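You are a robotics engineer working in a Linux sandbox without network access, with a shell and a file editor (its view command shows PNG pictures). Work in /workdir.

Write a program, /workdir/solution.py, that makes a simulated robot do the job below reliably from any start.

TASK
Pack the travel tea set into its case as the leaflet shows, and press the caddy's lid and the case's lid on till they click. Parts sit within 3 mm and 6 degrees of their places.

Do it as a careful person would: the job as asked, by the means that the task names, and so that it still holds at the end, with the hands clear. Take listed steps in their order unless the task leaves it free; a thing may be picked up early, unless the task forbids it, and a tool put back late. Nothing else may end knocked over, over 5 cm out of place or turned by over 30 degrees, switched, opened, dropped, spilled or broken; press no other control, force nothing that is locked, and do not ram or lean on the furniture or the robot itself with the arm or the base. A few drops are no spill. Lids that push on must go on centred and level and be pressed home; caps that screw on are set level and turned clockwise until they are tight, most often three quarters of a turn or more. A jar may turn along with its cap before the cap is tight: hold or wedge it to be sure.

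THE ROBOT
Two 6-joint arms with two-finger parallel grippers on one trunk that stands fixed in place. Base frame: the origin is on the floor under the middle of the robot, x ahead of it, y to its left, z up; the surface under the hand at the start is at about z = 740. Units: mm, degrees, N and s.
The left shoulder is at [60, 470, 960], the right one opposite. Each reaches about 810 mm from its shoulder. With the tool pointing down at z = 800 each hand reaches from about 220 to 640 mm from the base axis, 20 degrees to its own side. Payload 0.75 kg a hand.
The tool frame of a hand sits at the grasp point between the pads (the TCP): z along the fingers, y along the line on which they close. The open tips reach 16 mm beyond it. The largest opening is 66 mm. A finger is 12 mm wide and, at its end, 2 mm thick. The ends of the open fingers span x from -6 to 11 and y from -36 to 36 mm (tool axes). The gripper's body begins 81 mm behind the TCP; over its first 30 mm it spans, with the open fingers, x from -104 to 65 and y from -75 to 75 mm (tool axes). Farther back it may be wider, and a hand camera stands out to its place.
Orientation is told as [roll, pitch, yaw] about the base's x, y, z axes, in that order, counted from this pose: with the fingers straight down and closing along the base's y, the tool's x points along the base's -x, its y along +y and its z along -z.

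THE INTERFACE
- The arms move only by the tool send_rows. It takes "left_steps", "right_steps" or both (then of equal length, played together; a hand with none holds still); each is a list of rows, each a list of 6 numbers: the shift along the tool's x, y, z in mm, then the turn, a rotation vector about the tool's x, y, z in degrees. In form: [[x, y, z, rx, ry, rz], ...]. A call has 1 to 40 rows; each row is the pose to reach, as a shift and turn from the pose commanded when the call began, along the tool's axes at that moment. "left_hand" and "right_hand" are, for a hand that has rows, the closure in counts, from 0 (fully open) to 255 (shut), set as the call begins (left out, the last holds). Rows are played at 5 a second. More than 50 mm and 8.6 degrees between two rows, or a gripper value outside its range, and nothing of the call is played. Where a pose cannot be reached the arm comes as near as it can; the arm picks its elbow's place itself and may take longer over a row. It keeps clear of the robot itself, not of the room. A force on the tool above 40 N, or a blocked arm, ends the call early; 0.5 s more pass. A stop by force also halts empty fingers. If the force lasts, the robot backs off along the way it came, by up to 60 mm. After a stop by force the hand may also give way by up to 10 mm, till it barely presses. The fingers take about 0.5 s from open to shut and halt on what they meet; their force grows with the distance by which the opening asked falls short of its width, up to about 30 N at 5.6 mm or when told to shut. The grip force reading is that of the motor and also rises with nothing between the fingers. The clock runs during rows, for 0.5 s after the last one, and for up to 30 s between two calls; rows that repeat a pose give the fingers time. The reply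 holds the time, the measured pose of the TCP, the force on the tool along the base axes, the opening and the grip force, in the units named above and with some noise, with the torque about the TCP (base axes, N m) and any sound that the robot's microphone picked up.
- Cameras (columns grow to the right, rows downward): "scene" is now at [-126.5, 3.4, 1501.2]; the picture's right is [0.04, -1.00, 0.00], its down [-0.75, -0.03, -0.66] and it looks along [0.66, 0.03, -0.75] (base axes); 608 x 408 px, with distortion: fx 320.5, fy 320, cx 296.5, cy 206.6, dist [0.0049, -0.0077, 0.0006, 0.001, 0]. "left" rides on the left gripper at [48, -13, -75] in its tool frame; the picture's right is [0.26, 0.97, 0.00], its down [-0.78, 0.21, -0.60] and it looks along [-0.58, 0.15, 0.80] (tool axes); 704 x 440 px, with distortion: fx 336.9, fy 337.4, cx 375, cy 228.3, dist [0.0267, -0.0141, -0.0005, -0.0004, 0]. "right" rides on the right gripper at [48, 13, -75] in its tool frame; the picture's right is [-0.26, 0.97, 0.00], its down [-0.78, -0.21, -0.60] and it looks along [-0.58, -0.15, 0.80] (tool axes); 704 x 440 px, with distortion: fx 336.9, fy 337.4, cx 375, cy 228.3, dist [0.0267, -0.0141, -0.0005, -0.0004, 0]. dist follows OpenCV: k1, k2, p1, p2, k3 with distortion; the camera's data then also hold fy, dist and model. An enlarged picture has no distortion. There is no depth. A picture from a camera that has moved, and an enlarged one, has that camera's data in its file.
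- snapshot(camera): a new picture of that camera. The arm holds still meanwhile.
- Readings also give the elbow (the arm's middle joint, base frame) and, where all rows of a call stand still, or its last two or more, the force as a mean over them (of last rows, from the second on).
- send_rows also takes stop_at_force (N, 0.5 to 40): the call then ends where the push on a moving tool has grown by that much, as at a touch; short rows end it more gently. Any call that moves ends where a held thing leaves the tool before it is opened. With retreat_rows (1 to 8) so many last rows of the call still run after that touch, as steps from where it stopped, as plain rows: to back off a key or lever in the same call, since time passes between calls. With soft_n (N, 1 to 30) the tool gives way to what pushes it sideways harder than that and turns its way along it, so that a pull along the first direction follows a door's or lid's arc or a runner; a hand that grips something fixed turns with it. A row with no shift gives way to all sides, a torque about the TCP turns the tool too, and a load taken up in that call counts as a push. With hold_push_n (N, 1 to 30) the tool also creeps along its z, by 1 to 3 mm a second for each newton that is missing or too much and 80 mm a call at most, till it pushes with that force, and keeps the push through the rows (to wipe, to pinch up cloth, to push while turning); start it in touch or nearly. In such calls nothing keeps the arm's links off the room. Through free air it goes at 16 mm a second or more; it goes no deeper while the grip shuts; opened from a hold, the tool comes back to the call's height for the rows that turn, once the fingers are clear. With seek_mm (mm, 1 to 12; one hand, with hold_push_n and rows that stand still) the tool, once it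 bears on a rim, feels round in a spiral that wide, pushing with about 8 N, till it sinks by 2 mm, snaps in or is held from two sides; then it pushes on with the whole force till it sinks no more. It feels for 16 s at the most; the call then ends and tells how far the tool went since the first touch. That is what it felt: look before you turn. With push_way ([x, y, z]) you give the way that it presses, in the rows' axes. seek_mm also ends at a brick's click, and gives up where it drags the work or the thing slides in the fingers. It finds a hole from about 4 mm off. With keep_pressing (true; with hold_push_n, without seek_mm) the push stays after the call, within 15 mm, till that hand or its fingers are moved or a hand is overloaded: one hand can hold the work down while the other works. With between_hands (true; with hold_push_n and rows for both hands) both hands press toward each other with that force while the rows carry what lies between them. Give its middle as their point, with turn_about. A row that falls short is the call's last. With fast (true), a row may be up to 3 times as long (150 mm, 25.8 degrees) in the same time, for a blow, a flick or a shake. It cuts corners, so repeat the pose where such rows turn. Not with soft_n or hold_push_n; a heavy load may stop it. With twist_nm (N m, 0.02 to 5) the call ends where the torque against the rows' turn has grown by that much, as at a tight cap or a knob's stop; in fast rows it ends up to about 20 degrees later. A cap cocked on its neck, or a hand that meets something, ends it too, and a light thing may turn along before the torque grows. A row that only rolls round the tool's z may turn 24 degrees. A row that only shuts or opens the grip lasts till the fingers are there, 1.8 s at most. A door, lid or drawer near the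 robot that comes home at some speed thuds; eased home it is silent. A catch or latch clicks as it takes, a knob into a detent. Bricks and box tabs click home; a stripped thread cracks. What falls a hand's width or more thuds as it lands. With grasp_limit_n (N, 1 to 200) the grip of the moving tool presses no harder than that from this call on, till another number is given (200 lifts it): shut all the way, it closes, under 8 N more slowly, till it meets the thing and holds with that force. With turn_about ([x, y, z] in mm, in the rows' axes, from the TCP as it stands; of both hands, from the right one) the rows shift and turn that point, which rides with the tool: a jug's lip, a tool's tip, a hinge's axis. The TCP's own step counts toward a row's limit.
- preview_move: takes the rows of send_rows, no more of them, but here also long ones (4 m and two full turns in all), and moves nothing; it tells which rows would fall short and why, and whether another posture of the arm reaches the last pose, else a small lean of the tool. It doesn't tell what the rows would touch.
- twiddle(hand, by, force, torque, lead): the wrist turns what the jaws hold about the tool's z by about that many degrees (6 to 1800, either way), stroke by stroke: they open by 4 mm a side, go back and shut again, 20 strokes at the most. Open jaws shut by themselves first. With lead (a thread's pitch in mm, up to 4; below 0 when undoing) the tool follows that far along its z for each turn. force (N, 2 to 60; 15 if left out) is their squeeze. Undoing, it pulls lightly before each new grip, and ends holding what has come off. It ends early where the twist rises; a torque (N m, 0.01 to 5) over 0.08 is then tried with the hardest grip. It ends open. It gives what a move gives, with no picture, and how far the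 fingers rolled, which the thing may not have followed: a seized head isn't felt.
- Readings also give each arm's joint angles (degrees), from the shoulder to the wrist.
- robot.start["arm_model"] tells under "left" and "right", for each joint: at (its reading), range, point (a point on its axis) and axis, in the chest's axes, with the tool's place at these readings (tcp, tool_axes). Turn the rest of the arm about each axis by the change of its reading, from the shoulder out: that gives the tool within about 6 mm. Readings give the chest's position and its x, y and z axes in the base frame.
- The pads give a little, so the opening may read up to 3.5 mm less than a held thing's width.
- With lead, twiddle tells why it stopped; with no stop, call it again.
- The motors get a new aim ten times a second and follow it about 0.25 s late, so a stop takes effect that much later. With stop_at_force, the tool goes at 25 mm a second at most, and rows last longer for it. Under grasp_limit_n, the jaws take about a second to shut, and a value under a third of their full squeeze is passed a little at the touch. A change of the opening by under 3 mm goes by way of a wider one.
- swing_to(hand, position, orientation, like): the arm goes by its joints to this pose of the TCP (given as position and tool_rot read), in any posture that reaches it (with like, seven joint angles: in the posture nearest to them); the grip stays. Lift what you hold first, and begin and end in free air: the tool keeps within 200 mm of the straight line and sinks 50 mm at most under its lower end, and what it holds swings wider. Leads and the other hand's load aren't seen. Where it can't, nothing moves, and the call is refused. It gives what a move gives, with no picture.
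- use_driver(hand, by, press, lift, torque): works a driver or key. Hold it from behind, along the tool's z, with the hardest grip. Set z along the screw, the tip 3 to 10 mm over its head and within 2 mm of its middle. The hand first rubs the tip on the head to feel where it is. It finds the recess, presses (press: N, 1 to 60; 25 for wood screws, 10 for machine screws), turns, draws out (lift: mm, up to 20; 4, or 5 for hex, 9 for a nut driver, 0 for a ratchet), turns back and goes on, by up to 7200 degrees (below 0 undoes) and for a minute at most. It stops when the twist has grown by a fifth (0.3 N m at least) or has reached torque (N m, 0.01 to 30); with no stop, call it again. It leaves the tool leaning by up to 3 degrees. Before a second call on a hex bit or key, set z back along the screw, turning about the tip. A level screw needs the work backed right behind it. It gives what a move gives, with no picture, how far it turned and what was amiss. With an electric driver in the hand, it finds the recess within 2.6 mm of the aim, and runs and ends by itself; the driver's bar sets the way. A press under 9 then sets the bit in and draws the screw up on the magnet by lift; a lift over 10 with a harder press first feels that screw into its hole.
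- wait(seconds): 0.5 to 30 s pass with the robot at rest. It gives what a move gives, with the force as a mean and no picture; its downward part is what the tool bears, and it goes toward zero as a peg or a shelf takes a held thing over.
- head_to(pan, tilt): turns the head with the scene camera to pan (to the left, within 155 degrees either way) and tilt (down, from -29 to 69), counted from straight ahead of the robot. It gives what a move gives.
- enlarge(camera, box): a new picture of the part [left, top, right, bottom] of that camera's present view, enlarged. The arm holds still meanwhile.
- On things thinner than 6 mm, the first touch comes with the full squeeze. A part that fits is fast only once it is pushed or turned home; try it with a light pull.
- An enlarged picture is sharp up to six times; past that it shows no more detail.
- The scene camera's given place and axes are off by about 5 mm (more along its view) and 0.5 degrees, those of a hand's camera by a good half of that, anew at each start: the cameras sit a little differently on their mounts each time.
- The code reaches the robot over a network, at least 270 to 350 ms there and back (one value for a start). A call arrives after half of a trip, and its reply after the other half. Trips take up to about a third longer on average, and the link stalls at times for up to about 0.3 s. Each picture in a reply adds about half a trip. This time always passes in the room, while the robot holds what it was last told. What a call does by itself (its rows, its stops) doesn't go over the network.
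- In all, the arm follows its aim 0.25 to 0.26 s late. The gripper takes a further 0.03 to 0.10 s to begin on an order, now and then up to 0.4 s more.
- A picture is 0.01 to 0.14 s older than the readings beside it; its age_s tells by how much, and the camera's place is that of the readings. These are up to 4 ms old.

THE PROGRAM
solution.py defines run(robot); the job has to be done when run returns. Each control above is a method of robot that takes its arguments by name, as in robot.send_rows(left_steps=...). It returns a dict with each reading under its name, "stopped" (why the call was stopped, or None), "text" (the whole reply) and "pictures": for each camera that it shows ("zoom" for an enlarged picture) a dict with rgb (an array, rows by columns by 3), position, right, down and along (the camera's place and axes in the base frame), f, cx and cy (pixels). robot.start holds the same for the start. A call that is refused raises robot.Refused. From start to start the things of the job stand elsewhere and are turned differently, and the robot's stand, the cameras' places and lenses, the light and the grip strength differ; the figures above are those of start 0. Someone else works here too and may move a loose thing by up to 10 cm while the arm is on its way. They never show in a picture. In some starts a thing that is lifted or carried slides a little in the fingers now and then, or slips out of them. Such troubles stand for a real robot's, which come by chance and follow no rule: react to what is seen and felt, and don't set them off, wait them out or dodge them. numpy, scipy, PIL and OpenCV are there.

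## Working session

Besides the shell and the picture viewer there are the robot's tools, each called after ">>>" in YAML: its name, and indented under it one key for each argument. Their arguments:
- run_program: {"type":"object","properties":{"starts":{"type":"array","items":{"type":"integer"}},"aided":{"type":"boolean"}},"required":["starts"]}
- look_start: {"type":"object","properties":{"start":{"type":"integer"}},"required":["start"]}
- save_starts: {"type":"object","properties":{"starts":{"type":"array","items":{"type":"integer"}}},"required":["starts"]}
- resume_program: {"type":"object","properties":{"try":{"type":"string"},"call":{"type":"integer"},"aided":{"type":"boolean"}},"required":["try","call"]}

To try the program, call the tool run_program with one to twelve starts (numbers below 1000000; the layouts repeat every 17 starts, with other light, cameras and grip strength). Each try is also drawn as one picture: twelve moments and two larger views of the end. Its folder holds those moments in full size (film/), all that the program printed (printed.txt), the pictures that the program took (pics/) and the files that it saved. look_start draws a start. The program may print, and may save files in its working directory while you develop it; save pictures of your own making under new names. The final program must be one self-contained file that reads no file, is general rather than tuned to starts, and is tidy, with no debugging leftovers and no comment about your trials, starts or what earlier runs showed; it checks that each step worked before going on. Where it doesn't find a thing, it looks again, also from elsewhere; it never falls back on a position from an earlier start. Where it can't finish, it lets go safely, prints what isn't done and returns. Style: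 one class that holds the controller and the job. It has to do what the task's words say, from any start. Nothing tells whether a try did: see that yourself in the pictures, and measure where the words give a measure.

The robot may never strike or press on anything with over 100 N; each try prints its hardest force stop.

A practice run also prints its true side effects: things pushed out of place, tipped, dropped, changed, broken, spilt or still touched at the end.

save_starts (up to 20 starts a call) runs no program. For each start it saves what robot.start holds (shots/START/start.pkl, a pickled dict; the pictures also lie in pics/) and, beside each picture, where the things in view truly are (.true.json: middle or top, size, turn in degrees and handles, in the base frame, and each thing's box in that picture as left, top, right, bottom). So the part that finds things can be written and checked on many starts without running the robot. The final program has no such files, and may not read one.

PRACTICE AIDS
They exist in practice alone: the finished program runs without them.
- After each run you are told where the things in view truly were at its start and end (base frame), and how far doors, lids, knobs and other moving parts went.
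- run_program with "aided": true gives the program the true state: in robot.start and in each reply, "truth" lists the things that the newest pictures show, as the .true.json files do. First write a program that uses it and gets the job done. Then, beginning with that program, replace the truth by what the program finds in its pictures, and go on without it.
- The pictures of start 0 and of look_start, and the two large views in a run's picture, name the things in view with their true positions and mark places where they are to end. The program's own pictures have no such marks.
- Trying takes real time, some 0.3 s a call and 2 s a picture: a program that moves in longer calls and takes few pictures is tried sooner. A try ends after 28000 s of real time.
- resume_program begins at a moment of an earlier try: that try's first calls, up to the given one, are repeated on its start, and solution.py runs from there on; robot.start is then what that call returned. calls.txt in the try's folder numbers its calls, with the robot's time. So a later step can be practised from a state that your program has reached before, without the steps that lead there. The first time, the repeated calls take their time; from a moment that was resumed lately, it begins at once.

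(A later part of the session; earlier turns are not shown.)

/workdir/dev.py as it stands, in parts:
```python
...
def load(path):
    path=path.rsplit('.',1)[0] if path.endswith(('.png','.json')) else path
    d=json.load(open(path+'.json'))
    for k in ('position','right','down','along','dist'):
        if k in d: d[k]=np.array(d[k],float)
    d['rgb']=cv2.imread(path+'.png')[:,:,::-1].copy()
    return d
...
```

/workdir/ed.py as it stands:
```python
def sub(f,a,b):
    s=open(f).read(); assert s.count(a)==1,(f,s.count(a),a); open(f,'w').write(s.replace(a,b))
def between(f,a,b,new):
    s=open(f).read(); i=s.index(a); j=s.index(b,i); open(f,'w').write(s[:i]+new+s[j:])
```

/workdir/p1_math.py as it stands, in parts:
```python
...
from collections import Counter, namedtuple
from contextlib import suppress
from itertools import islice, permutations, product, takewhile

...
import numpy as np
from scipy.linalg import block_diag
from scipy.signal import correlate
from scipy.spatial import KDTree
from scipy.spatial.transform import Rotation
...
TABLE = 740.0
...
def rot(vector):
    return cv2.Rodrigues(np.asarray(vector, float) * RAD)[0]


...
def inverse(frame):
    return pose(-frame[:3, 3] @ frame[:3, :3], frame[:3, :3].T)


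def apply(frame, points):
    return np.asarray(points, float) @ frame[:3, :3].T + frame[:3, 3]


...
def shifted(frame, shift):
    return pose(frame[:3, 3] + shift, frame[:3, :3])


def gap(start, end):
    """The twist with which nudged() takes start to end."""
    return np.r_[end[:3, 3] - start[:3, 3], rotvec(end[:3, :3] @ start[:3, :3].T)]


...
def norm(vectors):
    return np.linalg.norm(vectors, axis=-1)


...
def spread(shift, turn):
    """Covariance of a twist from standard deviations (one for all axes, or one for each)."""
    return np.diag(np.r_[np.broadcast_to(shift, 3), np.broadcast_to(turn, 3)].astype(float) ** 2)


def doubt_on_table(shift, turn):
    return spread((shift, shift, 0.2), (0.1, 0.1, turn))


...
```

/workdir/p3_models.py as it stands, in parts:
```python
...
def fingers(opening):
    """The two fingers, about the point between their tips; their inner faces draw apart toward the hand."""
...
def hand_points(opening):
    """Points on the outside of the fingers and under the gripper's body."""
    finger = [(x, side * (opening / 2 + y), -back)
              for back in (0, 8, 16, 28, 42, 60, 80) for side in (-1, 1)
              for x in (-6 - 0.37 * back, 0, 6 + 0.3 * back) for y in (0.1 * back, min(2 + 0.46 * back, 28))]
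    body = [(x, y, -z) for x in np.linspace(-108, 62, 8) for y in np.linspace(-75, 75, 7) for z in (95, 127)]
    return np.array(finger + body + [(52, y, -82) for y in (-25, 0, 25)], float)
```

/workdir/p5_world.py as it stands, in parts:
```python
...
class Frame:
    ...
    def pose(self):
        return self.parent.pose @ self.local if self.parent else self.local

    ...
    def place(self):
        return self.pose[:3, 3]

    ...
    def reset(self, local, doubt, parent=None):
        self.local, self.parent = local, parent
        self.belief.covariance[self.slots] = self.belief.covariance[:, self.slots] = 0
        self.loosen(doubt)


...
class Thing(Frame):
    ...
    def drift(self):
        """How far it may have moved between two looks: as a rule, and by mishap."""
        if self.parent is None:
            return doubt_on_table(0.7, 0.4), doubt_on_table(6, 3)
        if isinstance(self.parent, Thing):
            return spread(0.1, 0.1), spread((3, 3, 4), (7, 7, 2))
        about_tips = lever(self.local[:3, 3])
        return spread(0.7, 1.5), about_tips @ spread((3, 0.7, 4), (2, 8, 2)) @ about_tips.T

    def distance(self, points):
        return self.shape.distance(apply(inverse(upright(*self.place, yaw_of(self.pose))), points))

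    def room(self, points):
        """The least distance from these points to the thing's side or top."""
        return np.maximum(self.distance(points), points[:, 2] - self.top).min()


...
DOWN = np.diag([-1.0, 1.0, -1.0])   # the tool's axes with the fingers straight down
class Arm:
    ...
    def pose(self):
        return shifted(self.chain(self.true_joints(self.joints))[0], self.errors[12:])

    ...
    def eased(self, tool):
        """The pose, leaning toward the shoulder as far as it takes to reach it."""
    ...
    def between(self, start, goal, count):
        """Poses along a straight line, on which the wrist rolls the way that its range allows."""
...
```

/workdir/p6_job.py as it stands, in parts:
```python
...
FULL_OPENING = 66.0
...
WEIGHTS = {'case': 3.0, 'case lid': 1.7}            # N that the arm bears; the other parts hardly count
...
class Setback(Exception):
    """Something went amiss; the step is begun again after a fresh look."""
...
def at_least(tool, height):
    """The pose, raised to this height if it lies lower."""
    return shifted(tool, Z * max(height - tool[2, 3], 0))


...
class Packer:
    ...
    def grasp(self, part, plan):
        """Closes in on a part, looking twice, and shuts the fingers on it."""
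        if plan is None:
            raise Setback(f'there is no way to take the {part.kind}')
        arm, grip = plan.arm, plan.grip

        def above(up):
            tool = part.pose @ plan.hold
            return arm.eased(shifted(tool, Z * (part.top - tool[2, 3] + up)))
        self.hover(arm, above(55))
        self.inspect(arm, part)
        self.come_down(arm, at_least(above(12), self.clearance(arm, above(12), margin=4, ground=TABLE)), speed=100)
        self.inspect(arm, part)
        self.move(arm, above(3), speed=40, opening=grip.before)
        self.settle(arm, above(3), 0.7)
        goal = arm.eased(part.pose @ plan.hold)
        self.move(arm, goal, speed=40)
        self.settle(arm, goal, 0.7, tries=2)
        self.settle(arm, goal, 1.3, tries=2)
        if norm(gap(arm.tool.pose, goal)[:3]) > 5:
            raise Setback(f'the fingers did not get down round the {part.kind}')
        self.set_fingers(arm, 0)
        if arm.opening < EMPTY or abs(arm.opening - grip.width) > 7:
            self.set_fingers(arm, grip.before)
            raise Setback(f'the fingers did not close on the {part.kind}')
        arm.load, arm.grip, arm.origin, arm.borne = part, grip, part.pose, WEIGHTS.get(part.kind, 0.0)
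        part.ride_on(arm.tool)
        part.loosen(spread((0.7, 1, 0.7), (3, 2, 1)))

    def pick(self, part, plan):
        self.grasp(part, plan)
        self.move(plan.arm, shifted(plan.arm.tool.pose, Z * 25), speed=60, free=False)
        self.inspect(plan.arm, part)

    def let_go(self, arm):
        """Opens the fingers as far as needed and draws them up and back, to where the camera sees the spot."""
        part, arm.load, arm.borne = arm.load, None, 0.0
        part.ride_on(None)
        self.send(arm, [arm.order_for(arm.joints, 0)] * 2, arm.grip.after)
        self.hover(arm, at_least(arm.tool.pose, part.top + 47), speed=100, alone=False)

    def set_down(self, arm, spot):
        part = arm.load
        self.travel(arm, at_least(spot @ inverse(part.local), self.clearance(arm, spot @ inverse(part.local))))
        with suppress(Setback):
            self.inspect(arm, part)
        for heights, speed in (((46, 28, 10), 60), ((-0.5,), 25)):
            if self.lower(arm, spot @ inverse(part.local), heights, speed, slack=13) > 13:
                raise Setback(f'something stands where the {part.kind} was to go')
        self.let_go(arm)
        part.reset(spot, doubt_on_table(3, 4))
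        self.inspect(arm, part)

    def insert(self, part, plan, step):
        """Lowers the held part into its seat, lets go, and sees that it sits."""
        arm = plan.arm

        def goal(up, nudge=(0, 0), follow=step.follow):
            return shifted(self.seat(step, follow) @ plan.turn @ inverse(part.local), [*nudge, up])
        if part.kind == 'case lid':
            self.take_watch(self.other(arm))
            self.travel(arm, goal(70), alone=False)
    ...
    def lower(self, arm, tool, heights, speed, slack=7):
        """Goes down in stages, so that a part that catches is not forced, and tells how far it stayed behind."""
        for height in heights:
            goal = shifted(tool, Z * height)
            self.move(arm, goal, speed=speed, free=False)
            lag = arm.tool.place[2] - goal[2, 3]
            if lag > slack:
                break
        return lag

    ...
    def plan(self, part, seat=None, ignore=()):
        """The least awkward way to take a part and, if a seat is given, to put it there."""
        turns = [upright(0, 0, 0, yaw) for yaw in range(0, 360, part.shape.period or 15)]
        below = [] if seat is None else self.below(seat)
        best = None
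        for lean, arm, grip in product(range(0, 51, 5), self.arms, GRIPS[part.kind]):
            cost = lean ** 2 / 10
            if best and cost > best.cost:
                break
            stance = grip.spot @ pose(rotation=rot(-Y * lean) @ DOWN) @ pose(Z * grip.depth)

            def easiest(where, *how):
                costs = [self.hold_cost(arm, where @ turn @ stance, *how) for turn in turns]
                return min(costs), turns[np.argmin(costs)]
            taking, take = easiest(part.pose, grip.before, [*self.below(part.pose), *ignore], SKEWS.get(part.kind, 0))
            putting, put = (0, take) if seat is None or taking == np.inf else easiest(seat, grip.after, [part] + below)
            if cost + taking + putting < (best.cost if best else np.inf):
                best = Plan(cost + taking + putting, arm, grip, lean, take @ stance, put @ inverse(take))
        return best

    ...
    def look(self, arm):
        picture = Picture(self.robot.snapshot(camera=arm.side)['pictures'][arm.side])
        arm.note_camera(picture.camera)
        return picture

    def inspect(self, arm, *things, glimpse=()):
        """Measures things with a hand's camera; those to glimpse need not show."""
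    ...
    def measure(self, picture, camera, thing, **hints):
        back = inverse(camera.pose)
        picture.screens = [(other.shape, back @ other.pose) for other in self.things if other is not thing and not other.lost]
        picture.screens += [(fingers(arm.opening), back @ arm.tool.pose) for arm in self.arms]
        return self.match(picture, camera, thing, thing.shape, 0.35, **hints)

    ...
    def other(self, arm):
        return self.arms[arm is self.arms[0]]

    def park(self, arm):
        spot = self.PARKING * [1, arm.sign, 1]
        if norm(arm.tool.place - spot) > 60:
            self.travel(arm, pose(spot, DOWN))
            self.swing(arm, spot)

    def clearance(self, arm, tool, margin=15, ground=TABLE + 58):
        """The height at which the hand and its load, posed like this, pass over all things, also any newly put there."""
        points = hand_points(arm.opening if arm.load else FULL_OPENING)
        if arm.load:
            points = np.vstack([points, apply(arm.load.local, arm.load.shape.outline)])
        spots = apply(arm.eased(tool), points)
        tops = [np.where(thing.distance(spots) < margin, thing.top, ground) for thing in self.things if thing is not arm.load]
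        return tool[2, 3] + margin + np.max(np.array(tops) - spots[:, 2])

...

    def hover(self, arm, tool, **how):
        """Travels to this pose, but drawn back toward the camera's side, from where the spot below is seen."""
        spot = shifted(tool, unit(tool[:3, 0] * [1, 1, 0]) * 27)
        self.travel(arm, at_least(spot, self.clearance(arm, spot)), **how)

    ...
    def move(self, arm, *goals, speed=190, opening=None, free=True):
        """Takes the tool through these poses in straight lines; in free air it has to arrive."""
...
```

View /workdir/v/a.png

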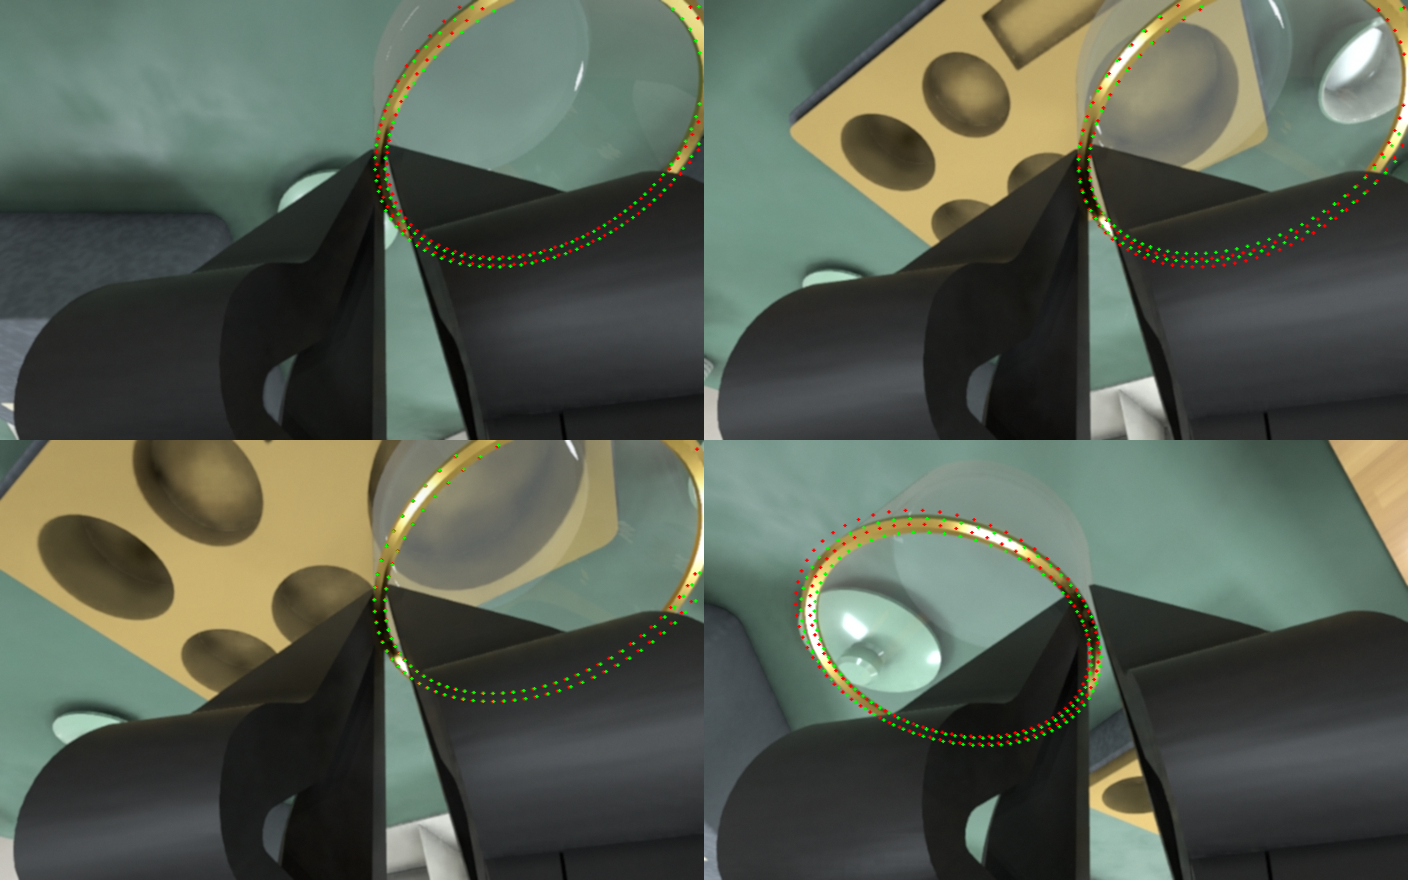

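```bash
cd /workdir && python3 - <<'EOF'
from ed import *
sub('p1_math.py',"from scipy.linalg import block_diag\n","from scipy.linalg import block_diag\nfrom scipy.ndimage import maximum_filter1d\n")
between('p6_job.py',"    def clearance(self","    def hover(self",'''    def clearance(self, arm, tool, margin=15, stray=100):
        """The height at which the hand and its load, posed like this, pass over all things, even if small ones stray."""
        points = hand_points(arm.opening if arm.load else FULL_OPENING)
        if arm.load:
            points = np.vstack([points, apply(arm.load.local, arm.load.shape.outline)])
        spots = apply(arm.eased(tool), points)
        tops = np.full(len(spots), TABLE + 25 * bool(stray))
        for thing in self.things:
            if thing is not arm.load:
                near = thing.distance(spots) < margin + stray * (thing.parent is None and thing.kind not in WEIGHTS)
                tops[near] = np.maximum(tops[near], thing.top)
        return tool[2, 3] + margin + np.max(tops - spots[:, 2])

    def travel(self, arm, goal, speed=190, alone=True):
        """Goes up, over all that stands in the way, and down to the goal; as a rule the other arm makes room."""
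        if alone and goal[2, 3] < self.PARKING[2] - 1 and not self.other(arm).load:
            self.park(self.other(arm))
        start = arm.tool.pose
        steps = [start] + arm.between(start, goal, int(norm(gap(start, goal)[:2]) / 15) + 1)
        heights = np.array([self.clearance(arm, step) for step in steps])
        if arm.load:
            return self.carry(arm, steps, heights)
        height = heights.max()
        corners = [at_least(end, height) for end in (start, goal) if height > end[2, 3] + 1]
        if arm.opening < FULL_OPENING - 2 and height > start[2, 3] + 1:
            self.move(arm, corners.pop(0), speed=speed, free=False)
        self.move(arm, *corners, goal, speed=speed, opening=FULL_OPENING)

    def carry(self, arm, steps, heights):
        """Takes a load along gently, over one hump that is nowhere higher than it has to be."""
        heights[[0, -1]] = np.maximum(heights[[0, -1]], [steps[0][2, 3], steps[-1][2, 3]])
        heights = maximum_filter1d(heights, 3)
        heights = np.minimum(np.maximum.accumulate(heights), np.maximum.accumulate(heights[::-1])[::-1])
        path = [shifted(step, Z * (height - step[2, 3])) for step, height in zip(steps, heights)]
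        self.move(arm, *path, steps[-1], speed=76)

''')
sub('p6_job.py',"margin=4, ground=TABLE)","margin=4, stray=0)")
sub('p6_job.py',"""        self.move(plan.arm, shifted(plan.arm.tool.pose, Z * 25), speed=60, free=False)
        self.inspect(plan.arm, part)
""","""        self.move(plan.arm, shifted(plan.arm.tool.pose, Z * 25), speed=60, free=False)
        self.inspect(plan.arm, part)
        if norm(gap(plan.hold, inverse(part.local))[:3]) > 8:
            raise Setback(f'the {part.kind} has slid in the fingers')
""")
sub('p6_job.py',"    def pick(self, part, plan):\n","    def pick(self, part, plan):\n        \"\"\"Takes a part, lifts it, and sees that it has come along.\"\"\"\n")
between('p6_job.py',"    def set_down(self","    def insert(self",'''    def set_down(self, arm, spot):
        """Puts the held part down; by feel, if it is not seen how it hangs in the fingers."""
        part = arm.load
        self.travel(arm, at_least(spot @ inverse(part.local), self.clearance(arm, spot @ inverse(part.local))))
        seen = self.measure(self.look(arm), arm.camera, part, mishap=4 * part.drift()[1])
        tool = spot @ inverse(part.local)
        heights = [height for height in (58, 46, 34, 22, 10) if height < arm.tool.place[2] - tool[2, 3] - 6]
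        blocked = self.lower(arm, tool, heights, speed=60, slack=13) > 13 or self.lower(arm, tool, [-0.5], speed=25) > 13
        if blocked and seen:
            raise Setback(f'something stands where the {part.kind} was to go')
        self.let_go(arm)
        part.reset(spot, doubt_on_table(3, 4))
        self.inspect(arm, part)

''')
sub('p1_math.py',"from contextlib import suppress\n","")
sub('p5_world.py',"spread((3, 0.7, 4), (2, 8, 2))","spread((3, 0.7, 5), (2, 8, 2))")
sub('p6_job.py',"""            stance = grip.spot @ pose(rotation=rot(-Y * lean) @ DOWN) @ pose(Z * grip.depth)
""","""            stance = grip.spot @ pose(rotation=rot(-Y * lean) @ DOWN) @ pose(Z * grip.depth)
            if part is not self.case:
                cost += max(-arm.sign * inverse(stance)[1, 3], 0)   # on the camera's side it hangs half out of sight
""")
EOF
grep -n "suppress\|ground" p[0-9]_*.py; sed -n '/def plan/,/return best/p' p6_job.py; cat dry.py
```

```text
    def plan(self, part, seat=None, ignore=()):
        """The least awkward way to take a part and, if a seat is given, to put it there."""
        turns = [upright(0, 0, 0, yaw) for yaw in range(0, 360, part.shape.period or 15)]
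        below = [] if seat is None else self.below(seat)
        best = None
        for lean, arm, grip in product(range(0, 51, 5), self.arms, GRIPS[part.kind]):
            cost = lean ** 2 / 10
            if best and cost > best.cost:
                break
            stance = grip.spot @ pose(rotation=rot(-Y * lean) @ DOWN) @ pose(Z * grip.depth)
            if part is not self.case:
                cost += max(-arm.sign * inverse(stance)[1, 3], 0)   # on the camera's side it hangs half out of sight

            def easiest(where, *how):
                costs = [self.hold_cost(arm, where @ turn @ stance, *how) for turn in turns]
                return min(costs), turns[np.argmin(costs)]
            taking, take = easiest(part.pose, grip.before, [*self.below(part.pose), *ignore], SKEWS.get(part.kind, 0))
            putting, put = (0, take) if seat is None or taking == np.inf else easiest(seat, grip.after, [part] + below)
            if cost + taking + putting < (best.cost if best else np.inf):
                best = Plan(cost + taking + putting, arm, grip, lean, take @ stance, put @ inverse(take))
        return best
# kinematic dry run of the planner on saved surveys (perfect perception)
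import sys
from lib import *
Arm.order_for=lambda s,j,w,f=0: s.chain(j)[0]
class Fake:
    class Refused(Exception): pass
    def __init__(s):
        s.start=pickle.load(open('/workdir/shots/0/start.pkl','rb')); B=Belief(); s.a={h:Arm(B,h,s.start) for h in('left','right')}; s.T={h:s.a[h].reading(s.start) for h in s.a}; s.w={h:66 for h in s.a}; s.t=0; s.shut=0; s.heard=None
    def reply(s):
        r=dict(time=s.t,stopped=None,text='',heard=s.heard)
        for h in s.a:
            r[h+'_position']=s.T[h][:3,3]; r[h+'_tool_rot']=Rotation.from_matrix(s.T[h][:3,:3]@DOWN).as_euler('xyz',degrees=True); r[h+'_joint angles']=np.insert(s.a[h].solve(s.T[h]),2,0); r[h+'_gripper_width']=s.w[h]; r[h+'_wrist_force']=r[h+'_ft_torque']=[0,0,0]
        return r
    def head_to(s,**k): return s.reply()
    def swing_to(s,hand,position,orientation): s.T[hand]=pose(position,DOWN); s.t+=1.5; return s.reply()
    def send_rows(s,**k):
        for h in s.a:
            if h+'_steps' in k:
                R=np.array(k[h+'_steps']); assert len(R)<=40; P=[pose()]+[pose(r[:3],rot(r[3:])) for r in R]
                for a,b in zip(P,P[1:]): assert norm(gap(a,b)[:3])<50 and norm(gap(a,b)[3:])<8.6
                s.T[h]=s.T[h]@P[-1]; s.t+=len(R)*.2+.9
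                if h+'_hand' in k: s.w[h]=66*(1-k[h+'_hand']/255) if k[h+'_hand']<255 else s.shut
        return s.reply()
class Dry(Packer):
    def __init__(s,n):
        super().__init__(Fake()); s.d=survey_log(n); s.out=[]
        import lib; lib.print=lambda *a: a[0].startswith('Packed') or s.out.append(' '.join(a))
    def match(s,*a,**k): return True
    def look(s,a): return None
    def measure(s,*a,**k): return True
    def inspect(s,*a,**k): s.robot.t+=.6
    def look_out(s,*a): pass
    def press(s,*a): s.robot.heard='snap'; super().press(*a); s.robot.heard=None
    def survey(s):
        if s.bare is not None: return
        P=stitched(s.d['tiles']); s.head.local=P.camera
        for t in s.d['truth']:
            if t['name'] in NAMES:
                o=[o for o in s.things if o.lost and o.kind==NAMES[t['name']]][0]; o.reset(tpose(t),spread(1,1)); o.lost=False
        s.chart(Overview(P,P.camera))
    def set_down(s,arm,spot): s.out[-1]+=f'>{spot[0,3]:.0f},{spot[1,3]:.0f}'; super().set_down(arm,spot)
    def grasp(s,part,plan):
        if plan:
            s.robot.shut=plan.grip.width; w=part.pose@plan.hold; sk=norm(gap(w,plan.arm.eased(w))[3:])
            s.out.append(f"{''.join(x[:3] for x in part.kind.split())}:{plan.arm.side[0]}{plan.lean}"+(f"~{sk:.0f}" if sk>.5 else '')+(f"({plan.cost-plan.lean**2/10:.0f})" if plan.cost-plan.lean**2/10>30 else ''))
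        super().grasp(part,plan)
if __name__=='__main__':
  for n in map(int,sys.argv[1:]):
    t0=time.time(); D=Dry(n); D.run(); print(n,f'{D.robot.t:.0f}s cpu {time.time()-t0:.0f}',' '.join(D.out),flush=True)
```

```bash
cd /workdir && python3 - <<'EOF'
from ed import *
sub('p6_job.py',"""        seen = self.measure(self.look(arm), arm.camera, part, mishap=4 * part.drift()[1])
""","""        seen = False
        with suppress(Setback):
            self.inspect(arm, part)
            seen = True
""")
sub('p1_math.py',"from itertools","from contextlib import suppress\nfrom itertools")
sub('p6_job.py',"""stayed behind.\"\"\"
        for height""","""stayed behind.\"\"\"
        lag = 0
        for height""")
EOF
cat dryall.sh; (OMP_NUM_THREADS=1 timeout 550 python3 dry.py 17 18 19 20 21 22 23 24 25 > d1.txt 2>&1 &  OMP_NUM_THREADS=1 timeout 550 python3 dry.py 26 27 28 29 30 31 32 33 > d2.txt 2>&1; wait); cat d1.txt d2.txt | sed -E 's/cup:[lr](5|10|15|20|0) //g' | cut -c1-330
```

```text
export OMP_NUM_THREADS=1; python3 dry.py 17 18 19 20 21 22 23 24 25 > /tmp/a.txt 2>&1 & python3 dry.py 26 27 28 29 30 31 32 33 > /tmp/b.txt 2>&1; wait; cat /tmp/a.txt /tmp/b.txt
17 768s cpu 15 tealid:r0>475,-410 cup:l0>500,185 per:l0>390,185 cas:r5 pit:r5 tea:r10 str:r10 tealid:r15 cup:l25>540,215 cad:l5 cadlid:l5 sco:r10 per:l20(106) caslid:r5
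18 735s cpu 10 pit:r0>460,-335 sco:l5>615,585 tealid:l0>560,415 cas:l5 pit:r0 tea:r0 str:r0 tealid:l10 cad:l0 cadlid:l0 sco:l15 per:l0(150) caslid:r10
19 786s cpu 15 sco:r0>510,-430 tealid:l0>475,210 cas:l10 pit:r5 tea:r10 str:r10 tealid:l0 caslid:r5>470,-295 cup:r40>490,-130 cad:l5 cadlid:l10 sco:r0(63) per:l20(108) caslid:r5
20 718s cpu 14 tealid:r0>380,-200 cadlid:l0>585,485 cas:r5 pit:r5 tea:r10 str:r10 tealid:r15 cad:l10 cadlid:l10 sco:l0 per:l20(106) caslid:r10~4(500)
21 799s cpu 15 tealid:l0>460,585 sco:l0>600,585 pit:r0>355,-180 cas:l10 pit:r5 tea:r10 str:r10 tealid:l0 cup:l45(57)>425,200 cad:l5 cadlid:l10 sco:l0(47) per:l0(149) caslid:r5
22 820s cpu 13 cad:l0>445,250 sco:l0>475,500 tealid:r0>415,-235 cup:l0>450,335 cup:l5>480,420 cas:r0 pit:r5 tea:r10 str:r10 tealid:r15 cad:l5 cadlid:l10 sco:l0 per:l0(149) caslid:r5
23 743s cpu 10 sco:l0>490,515 tealid:r0>475,-170 cad:l0>400,205 cas:l10 pit:r5 tea:r10 str:r10 tealid:r15 cad:l5 cadlid:l5 sco:l0 per:l20(109) caslid:r5
24 834s cpu 17 cad:r0>370,-195 cup:l0>465,235 sco:l0>470,545 tealid:r0>495,-475 cup:l0>380,205 cas:r15~1 pit:r5 tea:r10 str:r10 tealid:r15 cad:r0 cadlid:l10 sco:l0 per:l0(149) caslid:r5
25 682s cpu 9 tealid:l0>570,325 cup:l0>475,430 cas:l0 pit:r0 tea:r0 str:r0 tealid:l10 cad:l0 cadlid:l0 sco:l15 per:l0(150) caslid:r5
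26 822s cpu 15 cadlid:l0>355,185 pit:r0>460,-265 tealid:r0>555,-250 cup:l0>505,160 cas:r0 pit:r5 tea:r10 str:r10 tealid:r15 cup:r45>515,-170 cad:l5 cadlid:l10 sco:l0 per:l0(149) caslid:r5
27 793s cpu 14 cup:l0>555,260 cad:r0>495,-180 tealid:r0>575,-485 cup:l0>530,425 cas:l10~2 pit:r0 tea:r0 str:r0 tealid:r0 cad:r25 cadlid:l0 sco:l5~6(59)>555,245 sco:l15 per:l0(150) caslid:r5
28 780s cpu 12 cup:l0>450,320 pit:r0>465,-180 cad:l0>510,250 sco:l0>475,515 cas:l10 pit:r5 tea:r10 str:r10 tealid:r15 cad:l5 cadlid:l10 sco:l0 per:l0(149) caslid:r10~2
29 760s cpu 11 cadlid:l0>585,325 sco:l0>550,510 tealid:r0>435,-180 cup:l0>465,570 cas:l5 pit:r0 tea:r0 str:r0 tealid:r0 cad:l0 cadlid:l0 sco:l15 per:l0(150) caslid:r10
30 731s cpu 10 tea:r0>470,-180 tealid:l0>480,370 sco:r0>360,-185 cas:l5 pit:r0 tea:r0 str:r0 tealid:l10 cad:l0 cadlid:l0 sco:r0(34) per:l0(150) caslid:r5
31 758s cpu 13 tealid:l0>460,255 pit:r0>485,-340 cup:l0>560,255 cas:l10~3 pit:r5 tea:r10 str:r10 tealid:l0 cad:l10 cadlid:l5 sco:l0 per:l0(149) caslid:r5
32 747s cpu 17 per:l0>380,205 tealid:r0>380,-220 cup:l0>520,420 cas:r5~1 pit:r15 tea:r15 str:r20 tealid:r20 cad:l5 cadlid:l5 sco:l0 per:l20(107) caslid:r5
33 760s cpu 15 tealid:r0>450,-200 sco:l0>475,480 cup:r0>520,-255 cas:r15 pit:r5 tea:r10 str:r10 tealid:r15 cad:l5 cadlid:l10 sco:l0 per:l20(106) caslid:r5
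```

```bash
cd /workdir && ls && wc -l p*.py && cat build.sh
```

```text
__pycache__
bak4
bak5
bak6
base.py
bias.py
build.sh
calib.py
cl.py
cow.py
d1.txt
d2.txt
dev.py
devwrap.py
dry.py
dryall.sh
e0.py
e1.py
e2.py
e3.py
e3b.py
e4.py
ed.py
exp.py
fake.py
fr.py
fric.pkl
fric.py
fric2.py
fs.py
kin.py
lg.sh
lib.py
mont.py
moves.pkl
o.txt
old_p6.txt
p1_math.py
p2_shapes.py
p3_models.py
p4_vision.py
p5_world.py
p6_job.py
pics
refit.py
res.py
rs.py
runs
shots
show.py
slides.py
slips.py
solution.py
start0
state.tmp
t1.py
t10.py
t11.py
t12.py
t13.py
t14.py
t15.py
t16.py
t17.py
t18.py
t2.py
t3.py
t4.py
t5.py
t6.py
t7.py
t8.py
t9.py
v
x1.py
  110 p1_math.py
  165 p2_shapes.py
   93 p3_models.py
  245 p4_vision.py
  259 p5_world.py
  725 p6_job.py
 1597 total
cd /workdir; cat p[0-9]_*.py > solution.py; if [ "$1" = dev ]; then cat devwrap.py $2 >> solution.py; fi; python3 -m py_compile solution.py && wc -l solution.py
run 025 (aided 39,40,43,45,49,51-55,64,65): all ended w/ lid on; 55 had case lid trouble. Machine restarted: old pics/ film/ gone
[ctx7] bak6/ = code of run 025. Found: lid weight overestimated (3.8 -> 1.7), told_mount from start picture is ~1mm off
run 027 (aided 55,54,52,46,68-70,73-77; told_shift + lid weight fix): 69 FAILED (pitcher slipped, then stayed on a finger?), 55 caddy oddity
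```

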